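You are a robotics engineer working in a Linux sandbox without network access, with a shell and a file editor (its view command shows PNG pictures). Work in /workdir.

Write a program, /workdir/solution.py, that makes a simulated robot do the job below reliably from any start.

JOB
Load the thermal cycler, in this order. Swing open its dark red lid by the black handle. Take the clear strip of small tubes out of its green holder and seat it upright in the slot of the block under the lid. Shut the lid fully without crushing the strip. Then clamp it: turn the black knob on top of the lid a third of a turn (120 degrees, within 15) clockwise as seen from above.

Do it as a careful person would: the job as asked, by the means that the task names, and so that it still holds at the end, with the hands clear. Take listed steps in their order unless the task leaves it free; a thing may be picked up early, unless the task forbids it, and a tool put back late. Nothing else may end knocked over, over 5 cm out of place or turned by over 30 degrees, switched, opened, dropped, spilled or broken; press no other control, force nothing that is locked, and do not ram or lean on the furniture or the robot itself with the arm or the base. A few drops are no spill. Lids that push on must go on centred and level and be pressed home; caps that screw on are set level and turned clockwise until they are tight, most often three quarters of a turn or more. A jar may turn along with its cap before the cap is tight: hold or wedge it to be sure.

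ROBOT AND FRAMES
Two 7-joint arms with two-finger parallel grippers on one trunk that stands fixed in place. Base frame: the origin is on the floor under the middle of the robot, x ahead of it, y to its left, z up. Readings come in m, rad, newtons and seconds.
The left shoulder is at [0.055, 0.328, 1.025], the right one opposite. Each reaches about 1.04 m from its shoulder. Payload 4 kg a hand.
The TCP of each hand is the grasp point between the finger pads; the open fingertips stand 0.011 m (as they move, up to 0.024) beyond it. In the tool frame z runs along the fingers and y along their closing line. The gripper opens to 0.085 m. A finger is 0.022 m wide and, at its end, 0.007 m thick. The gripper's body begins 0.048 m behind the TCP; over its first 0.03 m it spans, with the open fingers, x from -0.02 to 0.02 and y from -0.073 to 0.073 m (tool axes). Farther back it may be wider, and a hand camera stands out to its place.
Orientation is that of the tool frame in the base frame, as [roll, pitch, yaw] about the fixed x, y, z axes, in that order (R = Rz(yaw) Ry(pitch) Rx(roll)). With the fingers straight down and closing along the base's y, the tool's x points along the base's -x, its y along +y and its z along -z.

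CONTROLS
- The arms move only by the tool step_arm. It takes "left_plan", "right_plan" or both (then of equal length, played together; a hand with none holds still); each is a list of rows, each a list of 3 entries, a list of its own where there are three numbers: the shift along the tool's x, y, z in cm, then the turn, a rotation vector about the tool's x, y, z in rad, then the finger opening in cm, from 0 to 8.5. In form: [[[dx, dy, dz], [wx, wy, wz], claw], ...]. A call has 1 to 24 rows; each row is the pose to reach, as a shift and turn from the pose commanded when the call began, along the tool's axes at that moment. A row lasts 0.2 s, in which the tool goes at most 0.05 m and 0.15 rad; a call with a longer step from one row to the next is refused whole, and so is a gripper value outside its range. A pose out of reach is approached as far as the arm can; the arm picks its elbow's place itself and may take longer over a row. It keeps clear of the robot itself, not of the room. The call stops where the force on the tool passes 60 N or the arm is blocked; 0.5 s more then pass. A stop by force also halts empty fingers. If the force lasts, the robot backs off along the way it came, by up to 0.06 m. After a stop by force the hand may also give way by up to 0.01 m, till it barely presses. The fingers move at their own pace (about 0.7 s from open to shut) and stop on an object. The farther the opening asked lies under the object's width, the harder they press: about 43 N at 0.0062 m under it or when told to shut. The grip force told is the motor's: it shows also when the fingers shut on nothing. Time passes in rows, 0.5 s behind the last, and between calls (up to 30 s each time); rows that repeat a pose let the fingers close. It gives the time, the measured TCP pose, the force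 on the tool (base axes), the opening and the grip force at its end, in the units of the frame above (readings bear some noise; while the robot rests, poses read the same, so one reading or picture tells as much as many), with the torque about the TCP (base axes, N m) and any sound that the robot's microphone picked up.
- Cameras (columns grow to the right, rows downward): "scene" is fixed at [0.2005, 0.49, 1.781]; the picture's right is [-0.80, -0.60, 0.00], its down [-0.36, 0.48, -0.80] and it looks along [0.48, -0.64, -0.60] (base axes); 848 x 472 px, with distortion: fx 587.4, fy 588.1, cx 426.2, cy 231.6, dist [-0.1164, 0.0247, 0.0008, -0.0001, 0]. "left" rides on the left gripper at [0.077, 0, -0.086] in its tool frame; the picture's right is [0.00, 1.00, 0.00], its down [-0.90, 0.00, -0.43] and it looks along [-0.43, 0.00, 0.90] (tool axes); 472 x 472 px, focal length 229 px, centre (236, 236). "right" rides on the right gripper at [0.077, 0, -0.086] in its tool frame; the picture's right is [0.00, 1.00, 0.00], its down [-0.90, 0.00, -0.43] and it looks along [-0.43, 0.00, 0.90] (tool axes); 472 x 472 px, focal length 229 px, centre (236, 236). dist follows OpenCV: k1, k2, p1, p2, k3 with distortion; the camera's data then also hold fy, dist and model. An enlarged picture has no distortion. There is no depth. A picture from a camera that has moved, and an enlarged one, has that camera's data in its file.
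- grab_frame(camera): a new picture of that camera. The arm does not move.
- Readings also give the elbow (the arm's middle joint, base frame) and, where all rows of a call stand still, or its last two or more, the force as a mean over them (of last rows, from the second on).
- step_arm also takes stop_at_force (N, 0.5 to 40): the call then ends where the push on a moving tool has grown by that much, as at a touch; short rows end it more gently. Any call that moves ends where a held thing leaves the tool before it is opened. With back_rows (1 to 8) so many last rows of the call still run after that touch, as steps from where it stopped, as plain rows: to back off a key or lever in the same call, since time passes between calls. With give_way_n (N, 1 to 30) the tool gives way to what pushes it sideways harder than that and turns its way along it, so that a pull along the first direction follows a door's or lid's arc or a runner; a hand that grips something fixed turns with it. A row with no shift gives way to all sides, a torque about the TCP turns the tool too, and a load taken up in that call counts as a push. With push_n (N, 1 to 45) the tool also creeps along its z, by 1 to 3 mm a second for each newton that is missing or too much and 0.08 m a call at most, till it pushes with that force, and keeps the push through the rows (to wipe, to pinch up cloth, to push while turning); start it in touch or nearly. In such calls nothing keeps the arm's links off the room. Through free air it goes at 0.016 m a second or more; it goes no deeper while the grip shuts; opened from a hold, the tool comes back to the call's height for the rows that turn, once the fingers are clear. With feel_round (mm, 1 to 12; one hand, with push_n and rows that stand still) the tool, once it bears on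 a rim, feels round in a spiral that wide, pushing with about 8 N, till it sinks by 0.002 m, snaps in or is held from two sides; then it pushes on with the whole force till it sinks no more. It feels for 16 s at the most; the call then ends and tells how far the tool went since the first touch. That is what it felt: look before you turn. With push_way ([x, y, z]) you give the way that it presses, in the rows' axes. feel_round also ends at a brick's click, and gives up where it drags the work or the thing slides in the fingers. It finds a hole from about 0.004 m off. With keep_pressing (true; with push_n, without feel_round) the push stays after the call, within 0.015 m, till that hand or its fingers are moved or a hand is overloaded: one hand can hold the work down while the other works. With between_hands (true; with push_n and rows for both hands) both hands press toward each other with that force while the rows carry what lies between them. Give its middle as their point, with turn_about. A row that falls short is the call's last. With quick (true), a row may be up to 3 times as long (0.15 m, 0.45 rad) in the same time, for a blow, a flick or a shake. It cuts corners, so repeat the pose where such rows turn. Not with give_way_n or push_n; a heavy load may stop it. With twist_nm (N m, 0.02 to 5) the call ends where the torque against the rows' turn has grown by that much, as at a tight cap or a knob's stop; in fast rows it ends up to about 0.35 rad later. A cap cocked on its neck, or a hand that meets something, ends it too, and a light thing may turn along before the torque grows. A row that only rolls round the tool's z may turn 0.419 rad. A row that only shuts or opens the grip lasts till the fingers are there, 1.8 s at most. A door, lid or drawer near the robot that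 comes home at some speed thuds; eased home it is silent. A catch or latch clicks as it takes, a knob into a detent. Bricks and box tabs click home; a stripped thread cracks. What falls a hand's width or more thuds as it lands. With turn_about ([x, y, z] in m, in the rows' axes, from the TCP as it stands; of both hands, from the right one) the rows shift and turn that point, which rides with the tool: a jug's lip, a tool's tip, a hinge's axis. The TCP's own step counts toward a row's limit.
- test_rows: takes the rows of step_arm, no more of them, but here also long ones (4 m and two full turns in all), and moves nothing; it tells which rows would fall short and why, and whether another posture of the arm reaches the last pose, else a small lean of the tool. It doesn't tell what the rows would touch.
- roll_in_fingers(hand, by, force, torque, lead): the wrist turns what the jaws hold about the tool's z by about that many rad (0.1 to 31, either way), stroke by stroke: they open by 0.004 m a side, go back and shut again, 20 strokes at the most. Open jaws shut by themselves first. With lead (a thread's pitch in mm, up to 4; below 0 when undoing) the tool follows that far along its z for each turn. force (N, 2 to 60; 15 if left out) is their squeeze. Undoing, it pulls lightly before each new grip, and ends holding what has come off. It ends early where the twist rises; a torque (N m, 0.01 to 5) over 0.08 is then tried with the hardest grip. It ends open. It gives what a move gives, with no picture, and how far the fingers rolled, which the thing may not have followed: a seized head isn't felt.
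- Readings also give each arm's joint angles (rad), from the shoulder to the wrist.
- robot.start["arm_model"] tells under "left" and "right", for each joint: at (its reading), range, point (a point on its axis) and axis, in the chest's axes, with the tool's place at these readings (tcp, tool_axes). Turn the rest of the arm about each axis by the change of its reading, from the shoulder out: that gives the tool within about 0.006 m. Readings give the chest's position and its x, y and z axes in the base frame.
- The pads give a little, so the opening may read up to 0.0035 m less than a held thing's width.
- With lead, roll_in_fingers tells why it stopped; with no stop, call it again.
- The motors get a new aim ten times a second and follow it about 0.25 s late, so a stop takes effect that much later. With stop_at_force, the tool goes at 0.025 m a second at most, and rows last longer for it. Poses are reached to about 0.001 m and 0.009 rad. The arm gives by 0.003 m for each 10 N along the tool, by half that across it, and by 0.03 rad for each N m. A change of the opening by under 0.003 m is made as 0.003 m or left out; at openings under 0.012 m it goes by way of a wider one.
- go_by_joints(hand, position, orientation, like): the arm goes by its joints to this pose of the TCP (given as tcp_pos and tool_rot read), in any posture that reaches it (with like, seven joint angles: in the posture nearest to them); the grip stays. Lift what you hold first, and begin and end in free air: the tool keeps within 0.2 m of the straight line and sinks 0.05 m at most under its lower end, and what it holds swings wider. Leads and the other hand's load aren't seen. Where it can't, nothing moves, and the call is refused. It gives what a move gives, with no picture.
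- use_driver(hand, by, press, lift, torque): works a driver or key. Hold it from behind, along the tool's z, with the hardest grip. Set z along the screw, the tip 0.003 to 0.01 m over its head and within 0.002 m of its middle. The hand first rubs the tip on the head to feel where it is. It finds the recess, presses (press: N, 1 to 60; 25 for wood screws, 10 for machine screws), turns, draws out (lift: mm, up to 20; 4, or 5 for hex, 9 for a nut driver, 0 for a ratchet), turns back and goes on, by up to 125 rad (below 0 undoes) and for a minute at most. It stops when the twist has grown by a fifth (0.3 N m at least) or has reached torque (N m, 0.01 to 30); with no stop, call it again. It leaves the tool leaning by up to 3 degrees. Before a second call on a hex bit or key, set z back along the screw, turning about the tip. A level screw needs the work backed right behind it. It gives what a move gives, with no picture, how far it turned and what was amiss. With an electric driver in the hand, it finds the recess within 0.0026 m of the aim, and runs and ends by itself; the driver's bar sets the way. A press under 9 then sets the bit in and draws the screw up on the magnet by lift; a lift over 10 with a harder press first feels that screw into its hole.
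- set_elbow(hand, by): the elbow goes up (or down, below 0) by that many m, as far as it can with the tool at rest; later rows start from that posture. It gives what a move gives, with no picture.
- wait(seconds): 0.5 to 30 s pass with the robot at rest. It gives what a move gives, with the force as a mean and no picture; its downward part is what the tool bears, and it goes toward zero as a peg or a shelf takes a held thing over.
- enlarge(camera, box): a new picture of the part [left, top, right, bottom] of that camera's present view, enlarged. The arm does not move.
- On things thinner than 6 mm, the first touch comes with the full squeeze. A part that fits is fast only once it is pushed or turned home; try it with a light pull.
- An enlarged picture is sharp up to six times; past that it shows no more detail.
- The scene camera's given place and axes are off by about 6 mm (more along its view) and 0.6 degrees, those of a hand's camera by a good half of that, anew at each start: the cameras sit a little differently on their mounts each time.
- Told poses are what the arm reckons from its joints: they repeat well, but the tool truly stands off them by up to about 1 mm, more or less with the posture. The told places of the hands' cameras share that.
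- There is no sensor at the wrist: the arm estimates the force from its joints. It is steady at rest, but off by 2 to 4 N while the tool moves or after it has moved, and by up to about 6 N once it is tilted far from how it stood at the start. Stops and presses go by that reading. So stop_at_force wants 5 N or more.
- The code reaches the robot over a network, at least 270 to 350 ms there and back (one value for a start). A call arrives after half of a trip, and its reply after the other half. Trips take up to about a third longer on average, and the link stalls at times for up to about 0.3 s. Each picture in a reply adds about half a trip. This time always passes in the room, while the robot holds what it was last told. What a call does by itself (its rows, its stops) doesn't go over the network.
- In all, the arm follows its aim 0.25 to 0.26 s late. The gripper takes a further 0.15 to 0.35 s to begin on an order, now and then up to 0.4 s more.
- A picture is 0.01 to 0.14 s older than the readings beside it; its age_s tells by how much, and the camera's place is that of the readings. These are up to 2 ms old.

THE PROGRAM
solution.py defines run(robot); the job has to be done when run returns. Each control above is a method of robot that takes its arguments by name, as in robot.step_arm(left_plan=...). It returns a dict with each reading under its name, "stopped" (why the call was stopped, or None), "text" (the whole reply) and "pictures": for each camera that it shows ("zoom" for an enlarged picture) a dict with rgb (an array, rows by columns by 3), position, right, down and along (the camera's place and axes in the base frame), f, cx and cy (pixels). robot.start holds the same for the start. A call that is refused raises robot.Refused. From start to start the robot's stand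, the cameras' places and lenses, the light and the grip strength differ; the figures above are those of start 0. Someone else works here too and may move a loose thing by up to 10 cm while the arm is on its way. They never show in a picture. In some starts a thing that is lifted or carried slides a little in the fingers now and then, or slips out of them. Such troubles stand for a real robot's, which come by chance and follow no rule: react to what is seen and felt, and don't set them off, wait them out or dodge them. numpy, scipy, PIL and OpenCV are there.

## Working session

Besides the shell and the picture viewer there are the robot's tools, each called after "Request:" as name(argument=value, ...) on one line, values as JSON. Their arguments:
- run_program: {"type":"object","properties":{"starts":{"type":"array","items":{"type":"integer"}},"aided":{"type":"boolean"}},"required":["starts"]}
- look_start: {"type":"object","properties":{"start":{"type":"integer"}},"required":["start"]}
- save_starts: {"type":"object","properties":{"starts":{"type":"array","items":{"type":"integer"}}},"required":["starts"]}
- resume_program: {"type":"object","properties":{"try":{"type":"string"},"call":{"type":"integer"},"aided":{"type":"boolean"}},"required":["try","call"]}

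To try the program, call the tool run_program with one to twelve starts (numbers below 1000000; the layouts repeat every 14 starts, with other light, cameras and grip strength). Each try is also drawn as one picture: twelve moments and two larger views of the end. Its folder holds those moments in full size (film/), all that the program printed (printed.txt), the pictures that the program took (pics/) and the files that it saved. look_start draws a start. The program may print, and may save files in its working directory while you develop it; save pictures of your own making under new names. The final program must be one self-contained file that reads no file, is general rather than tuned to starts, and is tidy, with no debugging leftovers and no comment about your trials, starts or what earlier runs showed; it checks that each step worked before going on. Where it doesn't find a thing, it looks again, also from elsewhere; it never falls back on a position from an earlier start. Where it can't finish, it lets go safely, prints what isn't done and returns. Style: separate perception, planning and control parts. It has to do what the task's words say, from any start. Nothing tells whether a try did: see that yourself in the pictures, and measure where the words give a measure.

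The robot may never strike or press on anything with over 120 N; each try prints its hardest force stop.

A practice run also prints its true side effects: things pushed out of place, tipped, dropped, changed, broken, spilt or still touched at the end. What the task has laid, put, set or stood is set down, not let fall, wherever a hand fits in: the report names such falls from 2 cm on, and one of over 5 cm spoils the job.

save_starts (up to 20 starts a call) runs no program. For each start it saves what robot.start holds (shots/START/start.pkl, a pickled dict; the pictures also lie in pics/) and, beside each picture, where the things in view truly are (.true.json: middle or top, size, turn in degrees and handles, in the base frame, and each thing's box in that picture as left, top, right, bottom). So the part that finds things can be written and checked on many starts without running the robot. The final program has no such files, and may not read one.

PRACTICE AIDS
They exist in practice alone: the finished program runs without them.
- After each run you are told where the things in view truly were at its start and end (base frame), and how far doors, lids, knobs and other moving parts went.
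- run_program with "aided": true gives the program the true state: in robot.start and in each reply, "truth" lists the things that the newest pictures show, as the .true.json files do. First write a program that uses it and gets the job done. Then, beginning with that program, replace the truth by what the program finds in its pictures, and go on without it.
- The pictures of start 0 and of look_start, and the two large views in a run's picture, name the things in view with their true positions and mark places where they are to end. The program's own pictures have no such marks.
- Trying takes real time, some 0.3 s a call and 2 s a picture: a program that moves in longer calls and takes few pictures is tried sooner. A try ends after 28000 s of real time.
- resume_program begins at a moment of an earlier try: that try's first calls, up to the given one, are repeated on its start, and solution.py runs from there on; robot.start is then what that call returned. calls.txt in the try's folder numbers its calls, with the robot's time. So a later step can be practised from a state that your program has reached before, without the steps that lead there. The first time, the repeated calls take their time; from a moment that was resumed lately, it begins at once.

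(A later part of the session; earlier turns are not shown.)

Request:
run_program(starts=[38,39,40,41,42,43,44,45,46,47,48,49])

```text
start 38: the program ran to its end; ended at 158 s after 79 calls; force stops 0; side effects: none; picture: runs/028_start38/film.png
truly, at the start (base frame, m): cycler lid middle [0.899, 0.09, 1.078], turned to -0.0 degrees (shut 0.0, open 95.0); reaction tube strip middle [0.61, -0.15, 0.929], turned -90.0 degrees; cycler clamp knob middle [0.9, 0.09, 1.108], turned to 0.0 degrees (shut 0.0, open 120.0); cuvette middle [0.64, 0.332, 0.939], turned -90.0 degrees; cuvette middle [0.64, 0.368, 0.939], turned -90.0 degrees; cuvette middle [0.64, 0.296, 0.939], turned -90.0 degrees; cuvette middle [0.64, 0.404, 0.939], turned -90.0 degrees; cuvette rack middle [0.64, 0.35, 0.921], turned -90.0 degrees; strip holder middle [0.61, -0.15, 0.917], turned -90.0 degrees; cycler cycles dial middle [0.693, 0.17, 0.981], turned to 0.0 degrees (shut 0.0, open 120.0); photometer power switch middle [0.696, 0.53, 0.97], turned to 7.0 degrees (shut -7.0, open 7.0); cycler start button middle [0.702, 0.095, 0.98], slid to -0.0 (shut 0.0, open 0.004); gel tank volts dial middle [0.77, -0.475, 0.985], turned to 0.0 degrees (shut 0.0, open 120.0); gel tank lid middle [0.795, -0.35, 0.976], turned to -0.0 degrees (shut 0.0, open 105.0)
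truly, at the end (base frame, m): cycler lid middle [0.899, 0.09, 1.078], turned to -0.0 degrees (shut 0.0, open 95.0); reaction tube strip middle [0.891, 0.091, 1.058], turned -90.0 degrees; cycler block top [0.89, 0.09, 1.043], turned -90.0 degrees; cycler clamp knob middle [0.9, 0.09, 1.108], turned to 119.9 degrees (shut 0.0, open 120.0); cycler start button middle [0.702, 0.095, 0.98], slid to -0.0 (shut 0.0, open 0.004); cycler stop button middle [0.702, 0.045, 0.98], slid to -0.0 (shut 0.0, open 0.004); cycler cycles dial middle [0.693, 0.17, 0.981], turned to 0.0 degrees (shut 0.0, open 120.0); cycler power switch middle [0.703, -0.008, 0.983], turned to 7.0 degrees (shut -7.0, open 7.0); thermal cycler middle [0.86, 0.09, 0.982], turned -90.0 degrees; cuvette middle [0.64, 0.296, 0.939], turned -90.0 degrees; cuvette middle [0.64, 0.332, 0.939], turned -90.0 degrees; tip box lid middle [0.95, 0.3, 0.962], turned -82.0 degrees; strip holder middle [0.61, -0.15, 0.917], turned -90.0 degrees; cuvette middle [0.64, 0.368, 0.939], turned -90.0 degrees; cuvette rack middle [0.64, 0.35, 0.921], turned -90.0 degrees; glass beaker middle [0.9, -0.16, 0.965], turned -90.0 degrees
truly, parts that move: cycler lid turns from 0 (shut) to 95 (open) degrees: -0 at the start, -0 to 78.2 on the way, -0 at the end; cycler clamp knob turns from 0 (shut) to 120 (open) degrees: 0 at the start, 0 to 119.9 on the way, 119.9 at the end; cycler cycles dial turns from 0 (shut) to 120 (open) degrees: 0 at the start, 0 to 0 on the way, 0 at the end; photometer power switch turns from -7 (shut) to 7 (open) degrees: 7 at the start, 7 to 7 on the way, 7 at the end; cycler start button slides from 0 (shut) to 4 (open) mm: -0 at the start, -0 to -0 on the way, -0 at the end; gel tank volts dial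 turns from 0 (shut) to 120 (open) degrees: 0 at the start, 0 to 0 on the way, 0 at the end; gel tank lid turns from 0 (shut) to 105 (open) degrees: -0 at the start, -0 to -0 on the way, -0 at the end; cycler stop button slides from 0 (shut) to 4 (open) mm: -0 at the start, -0 to -0 on the way, -0 at the end
The strip is seated, and the lid is shut and clamped.

start 39: the program ran to its end; ended at 164 s after 80 calls; force stops 0; side effects: none; picture: runs/028_start39/film.png
truly, at the start (base frame, m): cycler lid middle [0.899, 0.14, 1.078], turned to -0.0 degrees (shut 0.0, open 95.0); reaction tube strip middle [0.61, -0.1, 0.929], turned -90.0 degrees; cycler clamp knob middle [0.9, 0.14, 1.108], turned to 0.0 degrees (shut 0.0, open 120.0); cuvette middle [0.64, 0.346, 0.939], turned -90.0 degrees; cuvette middle [0.64, 0.382, 0.939], turned -90.0 degrees; cuvette middle [0.64, 0.418, 0.939], turned -90.0 degrees; cuvette rack middle [0.64, 0.4, 0.921], turned -90.0 degrees; cuvette middle [0.64, 0.454, 0.939], turned -90.0 degrees; cycler cycles dial middle [0.693, 0.22, 0.981], turned to 0.0 degrees (shut 0.0, open 120.0); strip holder middle [0.61, -0.1, 0.917], turned -90.0 degrees; cycler start button middle [0.702, 0.145, 0.98], slid to -0.0 (shut 0.0, open 0.004); gel tank volts dial middle [0.77, -0.425, 0.985], turned to 0.0 degrees (shut 0.0, open 120.0); cycler stop button middle [0.702, 0.095, 0.98], slid to -0.0 (shut 0.0, open 0.004); gel tank lid middle [0.795, -0.3, 0.976], turned to -0.0 degrees (shut 0.0, open 105.0)
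truly, at the end (base frame, m): cycler lid middle [0.899, 0.14, 1.078], turned to -0.0 degrees (shut 0.0, open 95.0); reaction tube strip middle [0.89, 0.14, 1.058], turned -90.0 degrees; cycler block top [0.89, 0.14, 1.043], turned -90.0 degrees; cycler clamp knob middle [0.9, 0.14, 1.108], turned to 120.0 degrees (shut 0.0, open 120.0); cycler start button middle [0.702, 0.145, 0.98], slid to -0.0 (shut 0.0, open 0.004); cycler stop button middle [0.702, 0.095, 0.98], slid to -0.0 (shut 0.0, open 0.004); cycler cycles dial middle [0.693, 0.22, 0.981], turned to 0.0 degrees (shut 0.0, open 120.0); cycler power switch middle [0.703, 0.042, 0.983], turned to 7.0 degrees (shut -7.0, open 7.0); thermal cycler middle [0.86, 0.14, 0.982], turned -90.0 degrees; strip holder middle [0.61, -0.1, 0.917], turned -90.0 degrees; tip box lid middle [0.95, 0.35, 0.962], turned -82.0 degrees; glass beaker middle [0.9, -0.11, 0.965], turned -90.0 degrees; pipette tip box middle [0.95, 0.35, 0.936], turned -82.0 degrees; gel tray middle [0.64, -0.66, 0.925], turned -90.0 degrees
truly, parts that move: cycler lid turns from 0 (shut) to 95 (open) degrees: -0 at the start, -0 to 78.3 on the way, -0 at the end; cycler clamp knob turns from 0 (shut) to 120 (open) degrees: 0 at the start, 0 to 120 on the way, 120 at the end; cycler cycles dial turns from 0 (shut) to 120 (open) degrees: 0 at the start, 0 to 0 on the way, 0 at the end; cycler start button slides from 0 (shut) to 4 (open) mm: -0 at the start, -0 to -0 on the way, -0 at the end; gel tank volts dial turns from 0 (shut) to 120 (open) degrees: 0 at the start, 0 to 0 on the way, 0 at the end; cycler stop button slides from 0 (shut) to 4 (open) mm: -0 at the start, -0 to -0 on the way, -0 at the end; gel tank lid turns from 0 (shut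) to 105 (open) degrees: -0 at the start, -0 to -0 on the way, -0 at the end; cycler power switch turns from -7 (shut) to 7 (open) degrees: 7 at the start, 7 to 7 on the way, 7 at the end
The strip is seated, and the lid is shut and clamped.

start 40: the program ran to its end; ended at 156 s after 80 calls; force stops 0; side effects: none; picture: runs/028_start40/film.png
truly, at the start (base frame, m): cycler lid middle [0.899, 0.14, 1.078], turned to -0.0 degrees (shut 0.0, open 95.0); reaction tube strip middle [0.61, -0.1, 0.929], turned -90.0 degrees; cycler clamp knob middle [0.9, 0.14, 1.108], turned to 0.0 degrees (shut 0.0, open 120.0); cuvette middle [0.64, 0.346, 0.939], turned -90.0 degrees; cuvette middle [0.64, 0.382, 0.939], turned -90.0 degrees; cuvette middle [0.64, 0.418, 0.939], turned -90.0 degrees; cuvette rack middle [0.64, 0.4, 0.921], turned -90.0 degrees; cuvette middle [0.64, 0.454, 0.939], turned -90.0 degrees; cycler cycles dial middle [0.693, 0.22, 0.981], turned to 0.0 degrees (shut 0.0, open 120.0); strip holder middle [0.61, -0.1, 0.917], turned -90.0 degrees; cycler start button middle [0.702, 0.145, 0.98], slid to -0.0 (shut 0.0, open 0.004); gel tank volts dial middle [0.77, -0.425, 0.985], turned to 0.0 degrees (shut 0.0, open 120.0); cycler stop button middle [0.702, 0.095, 0.98], slid to -0.0 (shut 0.0, open 0.004); gel tank lid middle [0.795, -0.3, 0.976], turned to -0.0 degrees (shut 0.0, open 105.0)
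truly, at the end (base frame, m): cycler lid middle [0.899, 0.14, 1.078], turned to 0.1 degrees (shut 0.0, open 95.0); reaction tube strip middle [0.89, 0.14, 1.058], turned -90.0 degrees; cycler block top [0.89, 0.14, 1.043], turned -90.0 degrees; cycler clamp knob middle [0.9, 0.14, 1.108], turned to 119.9 degrees (shut 0.0, open 120.0); cycler start button middle [0.702, 0.145, 0.98], slid to -0.0 (shut 0.0, open 0.004); cycler stop button middle [0.702, 0.095, 0.98], slid to -0.0 (shut 0.0, open 0.004); cycler cycles dial middle [0.693, 0.22, 0.981], turned to 0.0 degrees (shut 0.0, open 120.0); cycler power switch middle [0.703, 0.042, 0.983], turned to 7.0 degrees (shut -7.0, open 7.0); thermal cycler middle [0.86, 0.14, 0.982], turned -90.0 degrees; tip box lid middle [0.95, 0.35, 0.962], turned -82.0 degrees; strip holder middle [0.61, -0.1, 0.917], turned -90.0 degrees; glass beaker middle [0.9, -0.11, 0.965], turned -90.0 degrees; pipette tip box middle [0.95, 0.35, 0.936], turned -82.0 degrees; gel tray middle [0.64, -0.66, 0.925], turned -90.0 degrees
truly, parts that move: cycler lid turns from 0 (shut) to 95 (open) degrees: -0 at the start, -0 to 78 on the way, 0.1 at the end; cycler clamp knob turns from 0 (shut) to 120 (open) degrees: 0 at the start, 0 to 120 on the way, 119.9 at the end; cycler cycles dial turns from 0 (shut) to 120 (open) degrees: 0 at the start, 0 to 0 on the way, 0 at the end; cycler start button slides from 0 (shut) to 4 (open) mm: -0 at the start, -0 to -0 on the way, -0 at the end; gel tank volts dial turns from 0 (shut) to 120 (open) degrees: 0 at the start, 0 to 0 on the way, 0 at the end; cycler stop button slides from 0 (shut) to 4 (open) mm: -0 at the start, -0 to -0 on the way, -0 at the end; gel tank lid turns from 0 (shut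) to 105 (open) degrees: -0 at the start, -0 to -0 on the way, -0 at the end; cycler power switch turns from -7 (shut) to 7 (open) degrees: 7 at the start, 7 to 7 on the way, 7 at the end
The strip is seated, and the lid is shut and clamped.

start 41: the program ran to its end; ended at 158 s after 79 calls; force stops 0; side effects: none; picture: runs/028_start41/film.png
truly, at the start (base frame, m): cycler lid middle [0.899, 0.14, 1.078], turned to -0.0 degrees (shut 0.0, open 95.0); reaction tube strip middle [0.61, -0.1, 0.929], turned -90.0 degrees; cycler clamp knob middle [0.9, 0.14, 1.108], turned to 0.0 degrees (shut 0.0, open 120.0); cuvette middle [0.64, 0.346, 0.939], turned -90.0 degrees; cuvette middle [0.64, 0.382, 0.939], turned -90.0 degrees; cuvette middle [0.64, 0.418, 0.939], turned -90.0 degrees; cuvette rack middle [0.64, 0.4, 0.921], turned -90.0 degrees; cuvette middle [0.64, 0.454, 0.939], turned -90.0 degrees; cycler cycles dial middle [0.693, 0.22, 0.981], turned to 0.0 degrees (shut 0.0, open 120.0); strip holder middle [0.61, -0.1, 0.917], turned -90.0 degrees; cycler start button middle [0.702, 0.145, 0.98], slid to -0.0 (shut 0.0, open 0.004); cycler stop button middle [0.702, 0.095, 0.98], slid to -0.0 (shut 0.0, open 0.004); photometer power switch middle [0.696, 0.58, 0.97], turned to 7.0 degrees (shut -7.0, open 7.0); gel tank lid middle [0.795, -0.3, 0.976], turned to -0.0 degrees (shut 0.0, open 105.0)
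truly, at the end (base frame, m): cycler lid middle [0.899, 0.14, 1.078], turned to -0.0 degrees (shut 0.0, open 95.0); reaction tube strip middle [0.89, 0.14, 1.058], turned -90.0 degrees; cycler block top [0.89, 0.14, 1.043], turned -90.0 degrees; cycler clamp knob middle [0.9, 0.14, 1.108], turned to 120.0 degrees (shut 0.0, open 120.0); cycler start button middle [0.702, 0.145, 0.98], slid to -0.0 (shut 0.0, open 0.004); cycler stop button middle [0.702, 0.095, 0.98], slid to -0.0 (shut 0.0, open 0.004); cycler cycles dial middle [0.693, 0.22, 0.981], turned to 0.0 degrees (shut 0.0, open 120.0); cycler power switch middle [0.703, 0.042, 0.983], turned to 7.0 degrees (shut -7.0, open 7.0); thermal cycler middle [0.86, 0.14, 0.982], turned -90.0 degrees; cuvette middle [0.64, 0.346, 0.939], turned -90.0 degrees; tip box lid middle [0.95, 0.35, 0.962], turned -82.0 degrees; strip holder middle [0.61, -0.1, 0.917], turned -90.0 degrees; cuvette rack middle [0.64, 0.4, 0.921], turned -90.0 degrees; glass beaker middle [0.9, -0.11, 0.965], turned -90.0 degrees; gel tray middle [0.64, -0.66, 0.925], turned -90.0 degrees
truly, parts that move: cycler lid turns from 0 (shut) to 95 (open) degrees: -0 at the start, -0 to 76.6 on the way, -0 at the end; cycler clamp knob turns from 0 (shut) to 120 (open) degrees: 0 at the start, 0 to 120 on the way, 120 at the end; cycler cycles dial turns from 0 (shut) to 120 (open) degrees: 0 at the start, 0 to 0 on the way, 0 at the end; cycler start button slides from 0 (shut) to 4 (open) mm: -0 at the start, -0 to -0 on the way, -0 at the end; cycler stop button slides from 0 (shut) to 4 (open) mm: -0 at the start, -0 to -0 on the way, -0 at the end; photometer power switch turns from -7 (shut) to 7 (open) degrees: 7 at the start, 7 to 7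 on the way, 7 at the end; gel tank lid turns from 0 (shut) to 105 (open) degrees: -0 at the start, -0 to -0 on the way, -0 at the end; cycler power switch turns from -7 (shut) to 7 (open) degrees: 7 at the start, 7 to 7 on the way, 7 at the end
The strip is seated, and the lid is shut and clamped.

start 42: the program ran to its end; ended at 159 s after 79 calls; force stops 0; side effects: none; picture: runs/028_start42/film.png
truly, at the start (base frame, m): cycler lid middle [0.849, 0.09, 1.078], turned to -0.0 degrees (shut 0.0, open 95.0); reaction tube strip middle [0.56, -0.15, 0.929], turned -90.0 degrees; cycler clamp knob middle [0.85, 0.09, 1.108], turned to 0.0 degrees (shut 0.0, open 120.0); cuvette middle [0.59, 0.332, 0.939], turned -90.0 degrees; cuvette middle [0.59, 0.368, 0.939], turned -90.0 degrees; cuvette middle [0.59, 0.296, 0.939], turned -90.0 degrees; cuvette middle [0.59, 0.404, 0.939], turned -90.0 degrees; cuvette rack middle [0.59, 0.35, 0.921], turned -90.0 degrees; strip holder middle [0.56, -0.15, 0.917], turned -90.0 degrees; cycler cycles dial middle [0.643, 0.17, 0.981], turned to 0.0 degrees (shut 0.0, open 120.0); cycler start button middle [0.652, 0.095, 0.98], slid to -0.0 (shut 0.0, open 0.004); gel tank volts dial middle [0.72, -0.475, 0.985], turned to 0.0 degrees (shut 0.0, open 120.0); gel tank lid middle [0.745, -0.35, 0.976], turned to -0.0 degrees (shut 0.0, open 105.0); cycler stop button middle [0.652, 0.045, 0.98], slid to -0.0 (shut 0.0, open 0.004); gel tank run button middle [0.72, -0.54, 0.978], slid to -0.0 (shut 0.0, open 0.004)
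truly, at the end (base frame, m): cycler lid middle [0.849, 0.09, 1.078], turned to -0.0 degrees (shut 0.0, open 95.0); reaction tube strip middle [0.841, 0.09, 1.058], turned -90.0 degrees; cycler block top [0.84, 0.09, 1.043], turned -90.0 degrees; cycler clamp knob middle [0.85, 0.09, 1.108], turned to 120.0 degrees (shut 0.0, open 120.0); cycler start button middle [0.652, 0.095, 0.98], slid to -0.0 (shut 0.0, open 0.004); cycler stop button middle [0.652, 0.045, 0.98], slid to -0.0 (shut 0.0, open 0.004); cycler cycles dial middle [0.643, 0.17, 0.981], turned to 0.0 degrees (shut 0.0, open 120.0); cycler power switch middle [0.653, -0.008, 0.983], turned to 7.0 degrees (shut -7.0, open 7.0); thermal cycler middle [0.81, 0.09, 0.982], turned -90.0 degrees; strip holder middle [0.56, -0.15, 0.917], turned -90.0 degrees; tip box lid middle [0.9, 0.3, 0.962], turned -82.0 degrees; glass beaker middle [0.85, -0.16, 0.965], turned -90.0 degrees; pipette tip box middle [0.9, 0.3, 0.936], turned -82.0 degrees; gel tray middle [0.59, -0.71, 0.925], turned -90.0 degrees
truly, parts that move: cycler lid turns from 0 (shut) to 95 (open) degrees: -0 at the start, -0 to 78.9 on the way, -0 at the end; cycler clamp knob turns from 0 (shut) to 120 (open) degrees: 0 at the start, 0 to 120 on the way, 120 at the end; cycler cycles dial turns from 0 (shut) to 120 (open) degrees: 0 at the start, 0 to 0 on the way, 0 at the end; cycler start button slides from 0 (shut) to 4 (open) mm: -0 at the start, -0 to -0 on the way, -0 at the end; gel tank volts dial turns from 0 (shut) to 120 (open) degrees: 0 at the start, 0 to 0 on the way, 0 at the end; gel tank lid turns from 0 (shut) to 105 (open) degrees: -0 at the start, -0 to -0 on the way, -0 at the end; cycler stop button slides from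 0 (shut) to 4 (open) mm: -0 at the start, -0 to -0 on the way, -0 at the end; gel tank run button slides from 0 (shut) to 4 (open) mm: -0 at the start, -0 to -0 on the way, -0 at the end
The strip is seated, and the lid is shut and clamped.

start 43: the program ran to its end; ended at 159 s after 79 calls; force stops 0; side effects: none; picture: runs/028_start43/film.png
truly, at the start (base frame, m): cycler lid middle [0.899, 0.09, 1.078], turned to -0.0 degrees (shut 0.0, open 95.0); reaction tube strip middle [0.61, -0.15, 0.929], turned -90.0 degrees; cycler clamp knob middle [0.9, 0.09, 1.108], turned to 0.0 degrees (shut 0.0, open 120.0); cuvette middle [0.64, 0.332, 0.939], turned -90.0 degrees; cuvette middle [0.64, 0.368, 0.939], turned -90.0 degrees; cuvette middle [0.64, 0.296, 0.939], turned -90.0 degrees; cuvette middle [0.64, 0.404, 0.939], turned -90.0 degrees; cuvette rack middle [0.64, 0.35, 0.921], turned -90.0 degrees; strip holder middle [0.61, -0.15, 0.917], turned -90.0 degrees; cycler cycles dial middle [0.693, 0.17, 0.981], turned to 0.0 degrees (shut 0.0, open 120.0); cycler start button middle [0.702, 0.095, 0.98], slid to -0.0 (shut 0.0, open 0.004); gel tank volts dial middle [0.77, -0.475, 0.985], turned to 0.0 degrees (shut 0.0, open 120.0); gel tank lid middle [0.795, -0.35, 0.976], turned to -0.0 degrees (shut 0.0, open 105.0)
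truly, at the end (base frame, m): cycler lid middle [0.899, 0.09, 1.078], turned to -0.0 degrees (shut 0.0, open 95.0); reaction tube strip middle [0.89, 0.09, 1.058], turned -89.0 degrees; cycler block top [0.89, 0.09, 1.043], turned -90.0 degrees; cycler clamp knob middle [0.9, 0.09, 1.108], turned to 119.9 degrees (shut 0.0, open 120.0); cycler start button middle [0.702, 0.095, 0.98], slid to -0.0 (shut 0.0, open 0.004); cycler stop button middle [0.702, 0.045, 0.98], slid to -0.0 (shut 0.0, open 0.004); cycler cycles dial middle [0.693, 0.17, 0.981], turned to 0.0 degrees (shut 0.0, open 120.0); cycler power switch middle [0.703, -0.008, 0.983], turned to 7.0 degrees (shut -7.0, open 7.0); thermal cycler middle [0.86, 0.09, 0.982], turned -90.0 degrees; tip box lid middle [0.95, 0.3, 0.962], turned -82.0 degrees; strip holder middle [0.61, -0.15, 0.917], turned -90.0 degrees; glass beaker middle [0.9, -0.16, 0.965], turned -90.0 degrees; pipette tip box middle [0.95, 0.3, 0.936], turned -82.0 degrees
truly, parts that move: cycler lid turns from 0 (shut) to 95 (open) degrees: -0 at the start, -0 to 78.2 on the way, -0 at the end; cycler clamp knob turns from 0 (shut) to 120 (open) degrees: 0 at the start, 0 to 119.9 on the way, 119.9 at the end; cycler cycles dial turns from 0 (shut) to 120 (open) degrees: 0 at the start, 0 to 0 on the way, 0 at the end; cycler start button slides from 0 (shut) to 4 (open) mm: -0 at the start, -0 to -0 on the way, -0 at the end; gel tank volts dial turns from 0 (shut) to 120 (open) degrees: 0 at the start, 0 to 0 on the way, 0 at the end; gel tank lid turns from 0 (shut) to 105 (open) degrees: -0 at the start, -0 to -0 on the way, -0 at the end; cycler stop button slides from 0 (shut) to 4 (open) mm: -0 at the start, -0 to -0 on the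 way, -0 at the end; cycler power switch turns from -7 (shut) to 7 (open) degrees: 7 at the start, 7 to 7 on the way, 7 at the end
The strip is seated, and the lid is shut and clamped.

start 44: the program ran to its end; ended at 162 s after 79 calls; force stops 0; side effects: none; picture: runs/028_start44/film.png
truly, at the start (base frame, m): cycler lid middle [0.899, 0.14, 1.078], turned to -0.0 degrees (shut 0.0, open 95.0); reaction tube strip middle [0.61, -0.1, 0.929], turned -90.0 degrees; cycler clamp knob middle [0.9, 0.14, 1.108], turned to 0.0 degrees (shut 0.0, open 120.0); cuvette middle [0.64, 0.346, 0.939], turned -90.0 degrees; cuvette middle [0.64, 0.382, 0.939], turned -90.0 degrees; cuvette middle [0.64, 0.418, 0.939], turned -90.0 degrees; cuvette rack middle [0.64, 0.4, 0.921], turned -90.0 degrees; cuvette middle [0.64, 0.454, 0.939], turned -90.0 degrees; cycler cycles dial middle [0.693, 0.22, 0.981], turned to 0.0 degrees (shut 0.0, open 120.0); strip holder middle [0.61, -0.1, 0.917], turned -90.0 degrees; cycler start button middle [0.702, 0.145, 0.98], slid to -0.0 (shut 0.0, open 0.004); gel tank volts dial middle [0.77, -0.425, 0.985], turned to 0.0 degrees (shut 0.0, open 120.0); cycler stop button middle [0.702, 0.095, 0.98], slid to -0.0 (shut 0.0, open 0.004); gel tank lid middle [0.795, -0.3, 0.976], turned to -0.0 degrees (shut 0.0, open 105.0)
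truly, at the end (base frame, m): cycler lid middle [0.899, 0.14, 1.078], turned to -0.0 degrees (shut 0.0, open 95.0); reaction tube strip middle [0.89, 0.14, 1.058], turned -90.0 degrees; cycler block top [0.89, 0.14, 1.043], turned -90.0 degrees; cycler clamp knob middle [0.9, 0.14, 1.108], turned to 119.9 degrees (shut 0.0, open 120.0); cycler start button middle [0.702, 0.145, 0.98], slid to -0.0 (shut 0.0, open 0.004); cycler stop button middle [0.702, 0.095, 0.98], slid to -0.0 (shut 0.0, open 0.004); cycler cycles dial middle [0.693, 0.22, 0.981], turned to 0.0 degrees (shut 0.0, open 120.0); cycler power switch middle [0.703, 0.042, 0.983], turned to 7.0 degrees (shut -7.0, open 7.0); thermal cycler middle [0.86, 0.14, 0.982], turned -90.0 degrees; tip box lid middle [0.95, 0.35, 0.962], turned -82.0 degrees; strip holder middle [0.61, -0.1, 0.917], turned -90.0 degrees; glass beaker middle [0.9, -0.11, 0.965], turned -90.0 degrees; pipette tip box middle [0.95, 0.35, 0.936], turned -82.0 degrees; gel tray middle [0.64, -0.66, 0.925], turned -90.0 degrees
truly, parts that move: cycler lid turns from 0 (shut) to 95 (open) degrees: -0 at the start, -0 to 77.1 on the way, -0 at the end; cycler clamp knob turns from 0 (shut) to 120 (open) degrees: 0 at the start, 0 to 120 on the way, 119.9 at the end; cycler cycles dial turns from 0 (shut) to 120 (open) degrees: 0 at the start, 0 to 0 on the way, 0 at the end; cycler start button slides from 0 (shut) to 4 (open) mm: -0 at the start, -0 to -0 on the way, -0 at the end; gel tank volts dial turns from 0 (shut) to 120 (open) degrees: 0 at the start, 0 to 0 on the way, 0 at the end; cycler stop button slides from 0 (shut) to 4 (open) mm: -0 at the start, -0 to -0 on the way, -0 at the end; gel tank lid turns from 0 (shut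) to 105 (open) degrees: -0 at the start, -0 to -0 on the way, -0 at the end; cycler power switch turns from -7 (shut) to 7 (open) degrees: 7 at the start, 7 to 7 on the way, 7 at the end
The strip is seated, and the lid is shut and clamped.

start 45: the program ran to its end; ended at 163 s after 79 calls; force stops 0; side effects: none; picture: runs/028_start45/film.png
truly, at the start (base frame, m): cycler lid middle [0.849, 0.09, 1.078], turned to -0.0 degrees (shut 0.0, open 95.0); reaction tube strip middle [0.56, -0.15, 0.929], turned -90.0 degrees; cycler clamp knob middle [0.85, 0.09, 1.108], turned to 0.0 degrees (shut 0.0, open 120.0); cuvette middle [0.59, 0.332, 0.939], turned -90.0 degrees; cuvette middle [0.59, 0.368, 0.939], turned -90.0 degrees; cuvette middle [0.59, 0.296, 0.939], turned -90.0 degrees; cuvette middle [0.59, 0.404, 0.939], turned -90.0 degrees; cuvette rack middle [0.59, 0.35, 0.921], turned -90.0 degrees; strip holder middle [0.56, -0.15, 0.917], turned -90.0 degrees; cycler cycles dial middle [0.643, 0.17, 0.981], turned to 0.0 degrees (shut 0.0, open 120.0); cycler start button middle [0.652, 0.095, 0.98], slid to -0.0 (shut 0.0, open 0.004); gel tank volts dial middle [0.72, -0.475, 0.985], turned to 0.0 degrees (shut 0.0, open 120.0); gel tank lid middle [0.745, -0.35, 0.976], turned to -0.0 degrees (shut 0.0, open 105.0); photometer read button middle [0.635, 0.62, 0.961], slid to -0.0 (shut 0.0, open 0.004); cycler stop button middle [0.652, 0.045, 0.98], slid to -0.0 (shut 0.0, open 0.004); gel tank run button middle [0.72, -0.54, 0.978], slid to -0.0 (shut 0.0, open 0.004)
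truly, at the end (base frame, m): cycler lid middle [0.849, 0.09, 1.078], turned to -0.0 degrees (shut 0.0, open 95.0); reaction tube strip middle [0.84, 0.091, 1.058], turned -90.0 degrees; cycler block top [0.84, 0.09, 1.043], turned -90.0 degrees; cycler clamp knob middle [0.85, 0.09, 1.108], turned to 120.0 degrees (shut 0.0, open 120.0); cycler start button middle [0.652, 0.095, 0.98], slid to -0.0 (shut 0.0, open 0.004); cycler stop button middle [0.652, 0.045, 0.98], slid to -0.0 (shut 0.0, open 0.004); cycler cycles dial middle [0.643, 0.17, 0.981], turned to 0.0 degrees (shut 0.0, open 120.0); cycler power switch middle [0.653, -0.008, 0.983], turned to 7.0 degrees (shut -7.0, open 7.0); thermal cycler middle [0.81, 0.09, 0.982], turned -90.0 degrees; strip holder middle [0.56, -0.15, 0.917], turned -90.0 degrees; tip box lid middle [0.9, 0.3, 0.962], turned -82.0 degrees; glass beaker middle [0.85, -0.16, 0.965], turned -90.0 degrees; pipette tip box middle [0.9, 0.3, 0.936], turned -82.0 degrees; gel tray middle [0.59, -0.71, 0.925], turned -90.0 degrees
truly, parts that move: cycler lid turns from 0 (shut) to 95 (open) degrees: -0 at the start, -0 to 79 on the way, -0 at the end; cycler clamp knob turns from 0 (shut) to 120 (open) degrees: 0 at the start, 0 to 120 on the way, 120 at the end; cycler cycles dial turns from 0 (shut) to 120 (open) degrees: 0 at the start, 0 to 0 on the way, 0 at the end; cycler start button slides from 0 (shut) to 4 (open) mm: -0 at the start, -0 to -0 on the way, -0 at the end; gel tank volts dial turns from 0 (shut) to 120 (open) degrees: 0 at the start, 0 to 0 on the way, 0 at the end; gel tank lid turns from 0 (shut) to 105 (open) degrees: -0 at the start, -0 to -0 on the way, -0 at the end; photometer read button slides from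 0 (shut) to 4 (open) mm: -0 at the start, -0 to -0 on the way, -0 at the end; cycler stop button slides from 0 (shut) to 4 (open) mm: -0 at the start, -0 to -0 on the way, -0 at the end
The strip is seated, and the lid is shut and clamped.

start 46: the program ran to its end; ended at 154 s after 79 calls; force stops 0; side effects: none; picture: runs/028_start46/film.png
truly, at the start (base frame, m): cycler lid middle [0.899, 0.09, 1.078], turned to -0.0 degrees (shut 0.0, open 95.0); reaction tube strip middle [0.61, -0.15, 0.929], turned -90.0 degrees; cycler clamp knob middle [0.9, 0.09, 1.108], turned to 0.0 degrees (shut 0.0, open 120.0); cuvette middle [0.64, 0.332, 0.939], turned -90.0 degrees; cuvette middle [0.64, 0.368, 0.939], turned -90.0 degrees; cuvette middle [0.64, 0.296, 0.939], turned -90.0 degrees; cuvette middle [0.64, 0.404, 0.939], turned -90.0 degrees; cuvette rack middle [0.64, 0.35, 0.921], turned -90.0 degrees; strip holder middle [0.61, -0.15, 0.917], turned -90.0 degrees; cycler cycles dial middle [0.693, 0.17, 0.981], turned to 0.0 degrees (shut 0.0, open 120.0); gel tank volts dial middle [0.77, -0.475, 0.985], turned to 0.0 degrees (shut 0.0, open 120.0); gel tank lid middle [0.795, -0.35, 0.976], turned to -0.0 degrees (shut 0.0, open 105.0)
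truly, at the end (base frame, m): cycler lid middle [0.899, 0.09, 1.078], turned to -0.0 degrees (shut 0.0, open 95.0); reaction tube strip middle [0.89, 0.09, 1.058], turned -90.0 degrees; cycler block top [0.89, 0.09, 1.043], turned -90.0 degrees; cycler clamp knob middle [0.9, 0.09, 1.108], turned to 119.5 degrees (shut 0.0, open 120.0); cycler start button middle [0.702, 0.095, 0.98], slid to -0.0 (shut 0.0, open 0.004); cycler stop button middle [0.702, 0.045, 0.98], slid to -0.0 (shut 0.0, open 0.004); cycler cycles dial middle [0.693, 0.17, 0.981], turned to 0.0 degrees (shut 0.0, open 120.0); cycler power switch middle [0.703, -0.008, 0.983], turned to 7.0 degrees (shut -7.0, open 7.0); thermal cycler middle [0.86, 0.09, 0.982], turned -90.0 degrees; tip box lid middle [0.95, 0.3, 0.962], turned -82.0 degrees; strip holder middle [0.61, -0.15, 0.917], turned -90.0 degrees; glass beaker middle [0.9, -0.16, 0.965], turned -90.0 degrees; pipette tip box middle [0.95, 0.3, 0.936], turned -82.0 degrees
truly, parts that move: cycler lid turns from 0 (shut) to 95 (open) degrees: -0 at the start, -0 to 78.4 on the way, -0 at the end; cycler clamp knob turns from 0 (shut) to 120 (open) degrees: 0 at the start, 0 to 119.5 on the way, 119.5 at the end; cycler cycles dial turns from 0 (shut) to 120 (open) degrees: 0 at the start, 0 to 0 on the way, 0 at the end; gel tank volts dial turns from 0 (shut) to 120 (open) degrees: 0 at the start, 0 to 0 on the way, 0 at the end; gel tank lid turns from 0 (shut) to 105 (open) degrees: -0 at the start, -0 to -0 on the way, -0 at the end; cycler start button slides from 0 (shut) to 4 (open) mm: -0 at the start, -0 to -0 on the way, -0 at the end; cycler stop button slides from 0 (shut) to 4 (open) mm: -0 at the start, -0 to -0 on the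 way, -0 at the end; cycler power switch turns from -7 (shut) to 7 (open) degrees: 7 at the start, 7 to 7 on the way, 7 at the end
The strip is seated, and the lid is shut and clamped.

start 47: the program ran to its end; ended at 161 s after 82 calls; force stops 0; side effects: none; picture: runs/028_start47/film.png
truly, at the start (base frame, m): cycler lid middle [0.899, 0.14, 1.078], turned to -0.0 degrees (shut 0.0, open 95.0); reaction tube strip middle [0.61, -0.1, 0.929], turned -90.0 degrees; cycler clamp knob middle [0.9, 0.14, 1.108], turned to 0.0 degrees (shut 0.0, open 120.0); cuvette middle [0.64, 0.346, 0.939], turned -90.0 degrees; cuvette middle [0.64, 0.382, 0.939], turned -90.0 degrees; cuvette middle [0.64, 0.418, 0.939], turned -90.0 degrees; cuvette rack middle [0.64, 0.4, 0.921], turned -90.0 degrees; cuvette middle [0.64, 0.454, 0.939], turned -90.0 degrees; cycler cycles dial middle [0.693, 0.22, 0.981], turned to 0.0 degrees (shut 0.0, open 120.0); strip holder middle [0.61, -0.1, 0.917], turned -90.0 degrees; cycler start button middle [0.702, 0.145, 0.98], slid to -0.0 (shut 0.0, open 0.004); gel tank volts dial middle [0.77, -0.425, 0.985], turned to 0.0 degrees (shut 0.0, open 120.0); cycler stop button middle [0.702, 0.095, 0.98], slid to -0.0 (shut 0.0, open 0.004); gel tank lid middle [0.795, -0.3, 0.976], turned to -0.0 degrees (shut 0.0, open 105.0)
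truly, at the end (base frame, m): cycler lid middle [0.899, 0.14, 1.078], turned to -0.0 degrees (shut 0.0, open 95.0); reaction tube strip middle [0.89, 0.141, 1.058], turned -89.0 degrees; cycler block top [0.89, 0.14, 1.043], turned -90.0 degrees; cycler clamp knob middle [0.9, 0.14, 1.108], turned to 120.0 degrees (shut 0.0, open 120.0); cycler start button middle [0.702, 0.145, 0.98], slid to -0.0 (shut 0.0, open 0.004); cycler stop button middle [0.702, 0.095, 0.98], slid to -0.0 (shut 0.0, open 0.004); cycler cycles dial middle [0.693, 0.22, 0.981], turned to 0.0 degrees (shut 0.0, open 120.0); cycler power switch middle [0.703, 0.042, 0.983], turned to 7.0 degrees (shut -7.0, open 7.0); thermal cycler middle [0.86, 0.14, 0.982], turned -90.0 degrees; cuvette middle [0.64, 0.346, 0.939], turned -90.0 degrees; cuvette rack middle [0.64, 0.4, 0.921], turned -90.0 degrees; tip box lid middle [0.95, 0.35, 0.962], turned -82.0 degrees; strip holder middle [0.61, -0.1, 0.917], turned -90.0 degrees; glass beaker middle [0.9, -0.11, 0.965], turned -90.0 degrees; pipette tip box middle [0.95, 0.35, 0.936], turned -82.0 degrees; gel tray middle [0.64, -0.66, 0.925], turned -90.0 degrees
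truly, parts that move: cycler lid turns from 0 (shut) to 95 (open) degrees: -0 at the start, -0 to 77.1 on the way, -0 at the end; cycler clamp knob turns from 0 (shut) to 120 (open) degrees: 0 at the start, 0 to 120 on the way, 120 at the end; cycler cycles dial turns from 0 (shut) to 120 (open) degrees: 0 at the start, 0 to 0 on the way, 0 at the end; cycler start button slides from 0 (shut) to 4 (open) mm: -0 at the start, -0 to -0 on the way, -0 at the end; gel tank volts dial turns from 0 (shut) to 120 (open) degrees: 0 at the start, 0 to 0 on the way, 0 at the end; cycler stop button slides from 0 (shut) to 4 (open) mm: -0 at the start, -0 to -0 on the way, -0 at the end; gel tank lid turns from 0 (shut) to 105 (open) degrees: -0 at the start, -0 to -0 on the way, -0 at the end; cycler power switch turns from -7 (shut) to 7 (open) degrees: 7 at the start, 7 to 7 on the way, 7 at the end
The strip is seated, and the lid is shut and clamped.

start 48: the program ran to its end; ended at 163 s after 79 calls; force stops 0; side effects: none; picture: runs/028_start48/film.png
truly, at the start (base frame, m): cycler lid middle [0.849, 0.09, 1.078], turned to -0.0 degrees (shut 0.0, open 95.0); reaction tube strip middle [0.56, -0.15, 0.929], turned -90.0 degrees; cycler clamp knob middle [0.85, 0.09, 1.108], turned to 0.0 degrees (shut 0.0, open 120.0); cuvette middle [0.59, 0.332, 0.939], turned -90.0 degrees; cuvette middle [0.59, 0.368, 0.939], turned -90.0 degrees; cuvette middle [0.59, 0.296, 0.939], turned -90.0 degrees; cuvette middle [0.59, 0.404, 0.939], turned -90.0 degrees; cuvette rack middle [0.59, 0.35, 0.921], turned -90.0 degrees; strip holder middle [0.56, -0.15, 0.917], turned -90.0 degrees; cycler cycles dial middle [0.643, 0.17, 0.981], turned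 to 0.0 degrees (shut 0.0, open 120.0); cycler start button middle [0.652, 0.095, 0.98], slid to -0.0 (shut 0.0, open 0.004); gel tank volts dial middle [0.72, -0.475, 0.985], turned to 0.0 degrees (shut 0.0, open 120.0); gel tank lid middle [0.745, -0.35, 0.976], turned to -0.0 degrees (shut 0.0, open 105.0); cycler stop button middle [0.652, 0.045, 0.98], slid to -0.0 (shut 0.0, open 0.004); gel tank run button middle [0.72, -0.54, 0.978], slid to -0.0 (shut 0.0, open 0.004)
truly, at the end (base frame, m): cycler lid middle [0.849, 0.09, 1.078], turned to -0.0 degrees (shut 0.0, open 95.0); reaction tube strip middle [0.84, 0.09, 1.058], turned -90.0 degrees; cycler block top [0.84, 0.09, 1.043], turned -90.0 degrees; cycler clamp knob middle [0.85, 0.09, 1.108], turned to 119.9 degrees (shut 0.0, open 120.0); cycler start button middle [0.652, 0.095, 0.98], slid to -0.0 (shut 0.0, open 0.004); cycler stop button middle [0.652, 0.045, 0.98], slid to -0.0 (shut 0.0, open 0.004); cycler cycles dial middle [0.643, 0.17, 0.981], turned to 0.0 degrees (shut 0.0, open 120.0); cycler power switch middle [0.653, -0.008, 0.983], turned to 7.0 degrees (shut -7.0, open 7.0); thermal cycler middle [0.81, 0.09, 0.982], turned -90.0 degrees; tip box lid middle [0.9, 0.3, 0.962], turned -82.0 degrees; strip holder middle [0.56, -0.15, 0.917], turned -90.0 degrees; glass beaker middle [0.85, -0.16, 0.965], turned -90.0 degrees; pipette tip box middle [0.9, 0.3, 0.936], turned -82.0 degrees; gel tray middle [0.59, -0.71, 0.925], turned -90.0 degrees
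truly, parts that move: cycler lid turns from 0 (shut) to 95 (open) degrees: -0 at the start, -0 to 78.4 on the way, -0 at the end; cycler clamp knob turns from 0 (shut) to 120 (open) degrees: 0 at the start, 0 to 119.9 on the way, 119.9 at the end; cycler cycles dial turns from 0 (shut) to 120 (open) degrees: 0 at the start, 0 to 0 on the way, 0 at the end; cycler start button slides from 0 (shut) to 4 (open) mm: -0 at the start, -0 to -0 on the way, -0 at the end; gel tank volts dial turns from 0 (shut) to 120 (open) degrees: 0 at the start, 0 to 0 on the way, 0 at the end; gel tank lid turns from 0 (shut) to 105 (open) degrees: -0 at the start, -0 to -0 on the way, -0 at the end; cycler stop button slides from 0 (shut) to 4 (open) mm: -0 at the start, -0 to -0 on the way, -0 at the end; gel tank run button slides from 0 (shut) to 4 (open) mm: -0 at the start, -0 to -0 on the way, -0 at the end
The strip is seated, and the lid is shut and clamped.

start 49: the program ran to its end; ended at 158 s after 81 calls; force stops 0; side effects: none; picture: runs/028_start49/film.png
truly, at the start (base frame, m): cycler lid middle [0.899, 0.09, 1.078], turned to -0.0 degrees (shut 0.0, open 95.0); reaction tube strip middle [0.61, -0.15, 0.929], turned -90.0 degrees; cycler clamp knob middle [0.9, 0.09, 1.108], turned to 0.0 degrees (shut 0.0, open 120.0); cuvette middle [0.64, 0.332, 0.939], turned -90.0 degrees; cuvette middle [0.64, 0.368, 0.939], turned -90.0 degrees; cuvette middle [0.64, 0.296, 0.939], turned -90.0 degrees; cuvette middle [0.64, 0.404, 0.939], turned -90.0 degrees; cuvette rack middle [0.64, 0.35, 0.921], turned -90.0 degrees; strip holder middle [0.61, -0.15, 0.917], turned -90.0 degrees; cycler cycles dial middle [0.693, 0.17, 0.981], turned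 to 0.0 degrees (shut 0.0, open 120.0); photometer power switch middle [0.696, 0.53, 0.97], turned to 7.0 degrees (shut -7.0, open 7.0); cycler start button middle [0.702, 0.095, 0.98], slid to -0.0 (shut 0.0, open 0.004); gel tank volts dial middle [0.77, -0.475, 0.985], turned to 0.0 degrees (shut 0.0, open 120.0); gel tank lid middle [0.795, -0.35, 0.976], turned to -0.0 degrees (shut 0.0, open 105.0)
truly, at the end (base frame, m): cycler lid middle [0.899, 0.09, 1.078], turned to -0.0 degrees (shut 0.0, open 95.0); reaction tube strip middle [0.89, 0.09, 1.058], turned -90.0 degrees; cycler block top [0.89, 0.09, 1.043], turned -90.0 degrees; cycler clamp knob middle [0.9, 0.09, 1.108], turned to 120.0 degrees (shut 0.0, open 120.0); cycler start button middle [0.702, 0.095, 0.98], slid to -0.0 (shut 0.0, open 0.004); cycler stop button middle [0.702, 0.045, 0.98], slid to -0.0 (shut 0.0, open 0.004); cycler cycles dial middle [0.693, 0.17, 0.981], turned to 0.0 degrees (shut 0.0, open 120.0); cycler power switch middle [0.703, -0.008, 0.983], turned to 7.0 degrees (shut -7.0, open 7.0); thermal cycler middle [0.86, 0.09, 0.982], turned -90.0 degrees; tip box lid middle [0.95, 0.3, 0.962], turned -82.0 degrees; strip holder middle [0.61, -0.15, 0.917], turned -90.0 degrees; glass beaker middle [0.9, -0.16, 0.965], turned -90.0 degrees; pipette tip box middle [0.95, 0.3, 0.936], turned -82.0 degrees
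truly, parts that move: cycler lid turns from 0 (shut) to 95 (open) degrees: -0 at the start, -0 to 78.1 on the way, -0 at the end; cycler clamp knob turns from 0 (shut) to 120 (open) degrees: 0 at the start, 0 to 120 on the way, 120 at the end; cycler cycles dial turns from 0 (shut) to 120 (open) degrees: 0 at the start, 0 to 0 on the way, 0 at the end; photometer power switch turns from -7 (shut) to 7 (open) degrees: 7 at the start, 7 to 7 on the way, 7 at the end; cycler start button slides from 0 (shut) to 4 (open) mm: -0 at the start, -0 to -0 on the way, -0 at the end; gel tank volts dial turns from 0 (shut) to 120 (open) degrees: 0 at the start, 0 to 0 on the way, 0 at the end; gel tank lid turns from 0 (shut) to 105 (open) degrees: -0 at the start, -0 to -0 on the way, -0 at the end; cycler stop button slides from 0 (shut) to 4 (open) mm: -0 at the start, -0 to -0 on the way, -0 at the end
The strip is seated, and the lid is shut and clamped.
```

View /workdir/runs/028_start47/film.png

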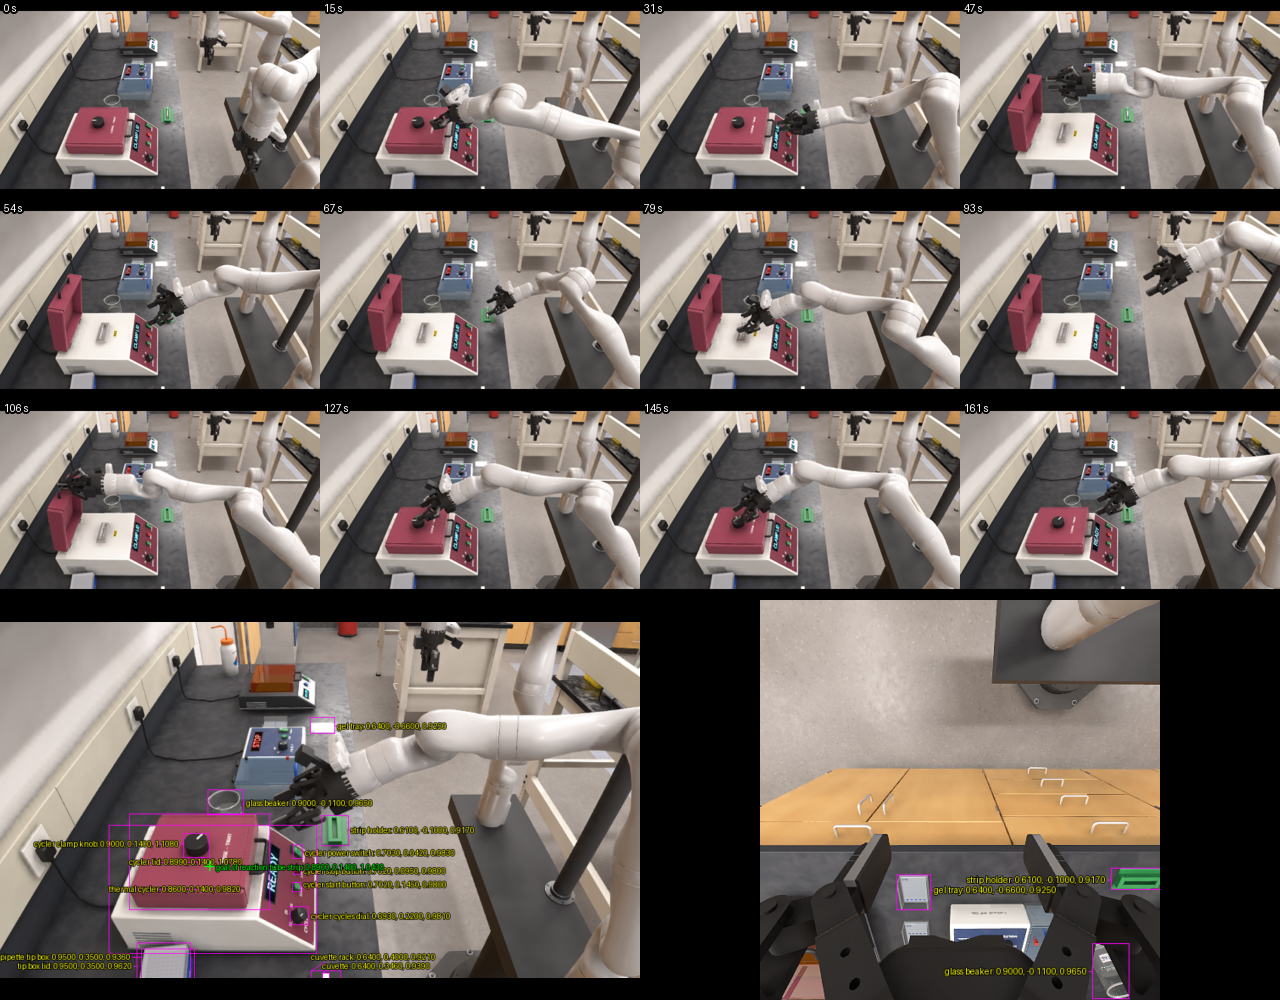

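```bash
cd /workdir/runs; for s in 38 39 40 47 49; do echo -n "$s: "; awk '{c=substr($4,1,1); printf "%s", c}' 028_start$s/calls.txt; echo; done; ls 028_start47/pics | head -40; cmp 028_start47/solution.py ../solution.py && echo same
```

```text
38: gggsesesesesesssssssesesgsgesessessesesesssssesgsessssssssessesssssssessssssses
39: gggsesesesesesssssssesesggsgesessessesesesssssesgsessssssssessesssssssessssssses
40: gggsesesesesesssssssesesggsgesessessesesesssssesgsessssssssessesssssssessssssses
47: gggsesesesesesssssssesesggsgsgesessessesesesssssesgsessssssssessesssssssessssssses
49: gggsesesesesesssssssesesggsgesessessesesessssssesgsessssssssessesssssssessssssses
000_left.json
000_left.png
000_right.json
000_right.png
000_scene.json
000_scene.png
004_left.json
004_left.png
006_zoom.json
006_zoom.png
009_zoom.json
009_zoom.png
011_zoom.json
011_zoom.png
014_zoom.json
014_zoom.png
016_zoom.json
016_zoom.png
027_zoom.json
027_zoom.png
030_zoom.json
030_zoom.png
033_left.json
033_left.png
034_scene.json
034_scene.png
036_left.json
036_left.png
039_left.json
039_left.png
040_zoom.json
040_zoom.png
042_zoom.json
042_zoom.png
046_zoom.json
046_zoom.png
050_zoom.json
050_zoom.png
053_zoom.json
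053_zoom.png
same
```

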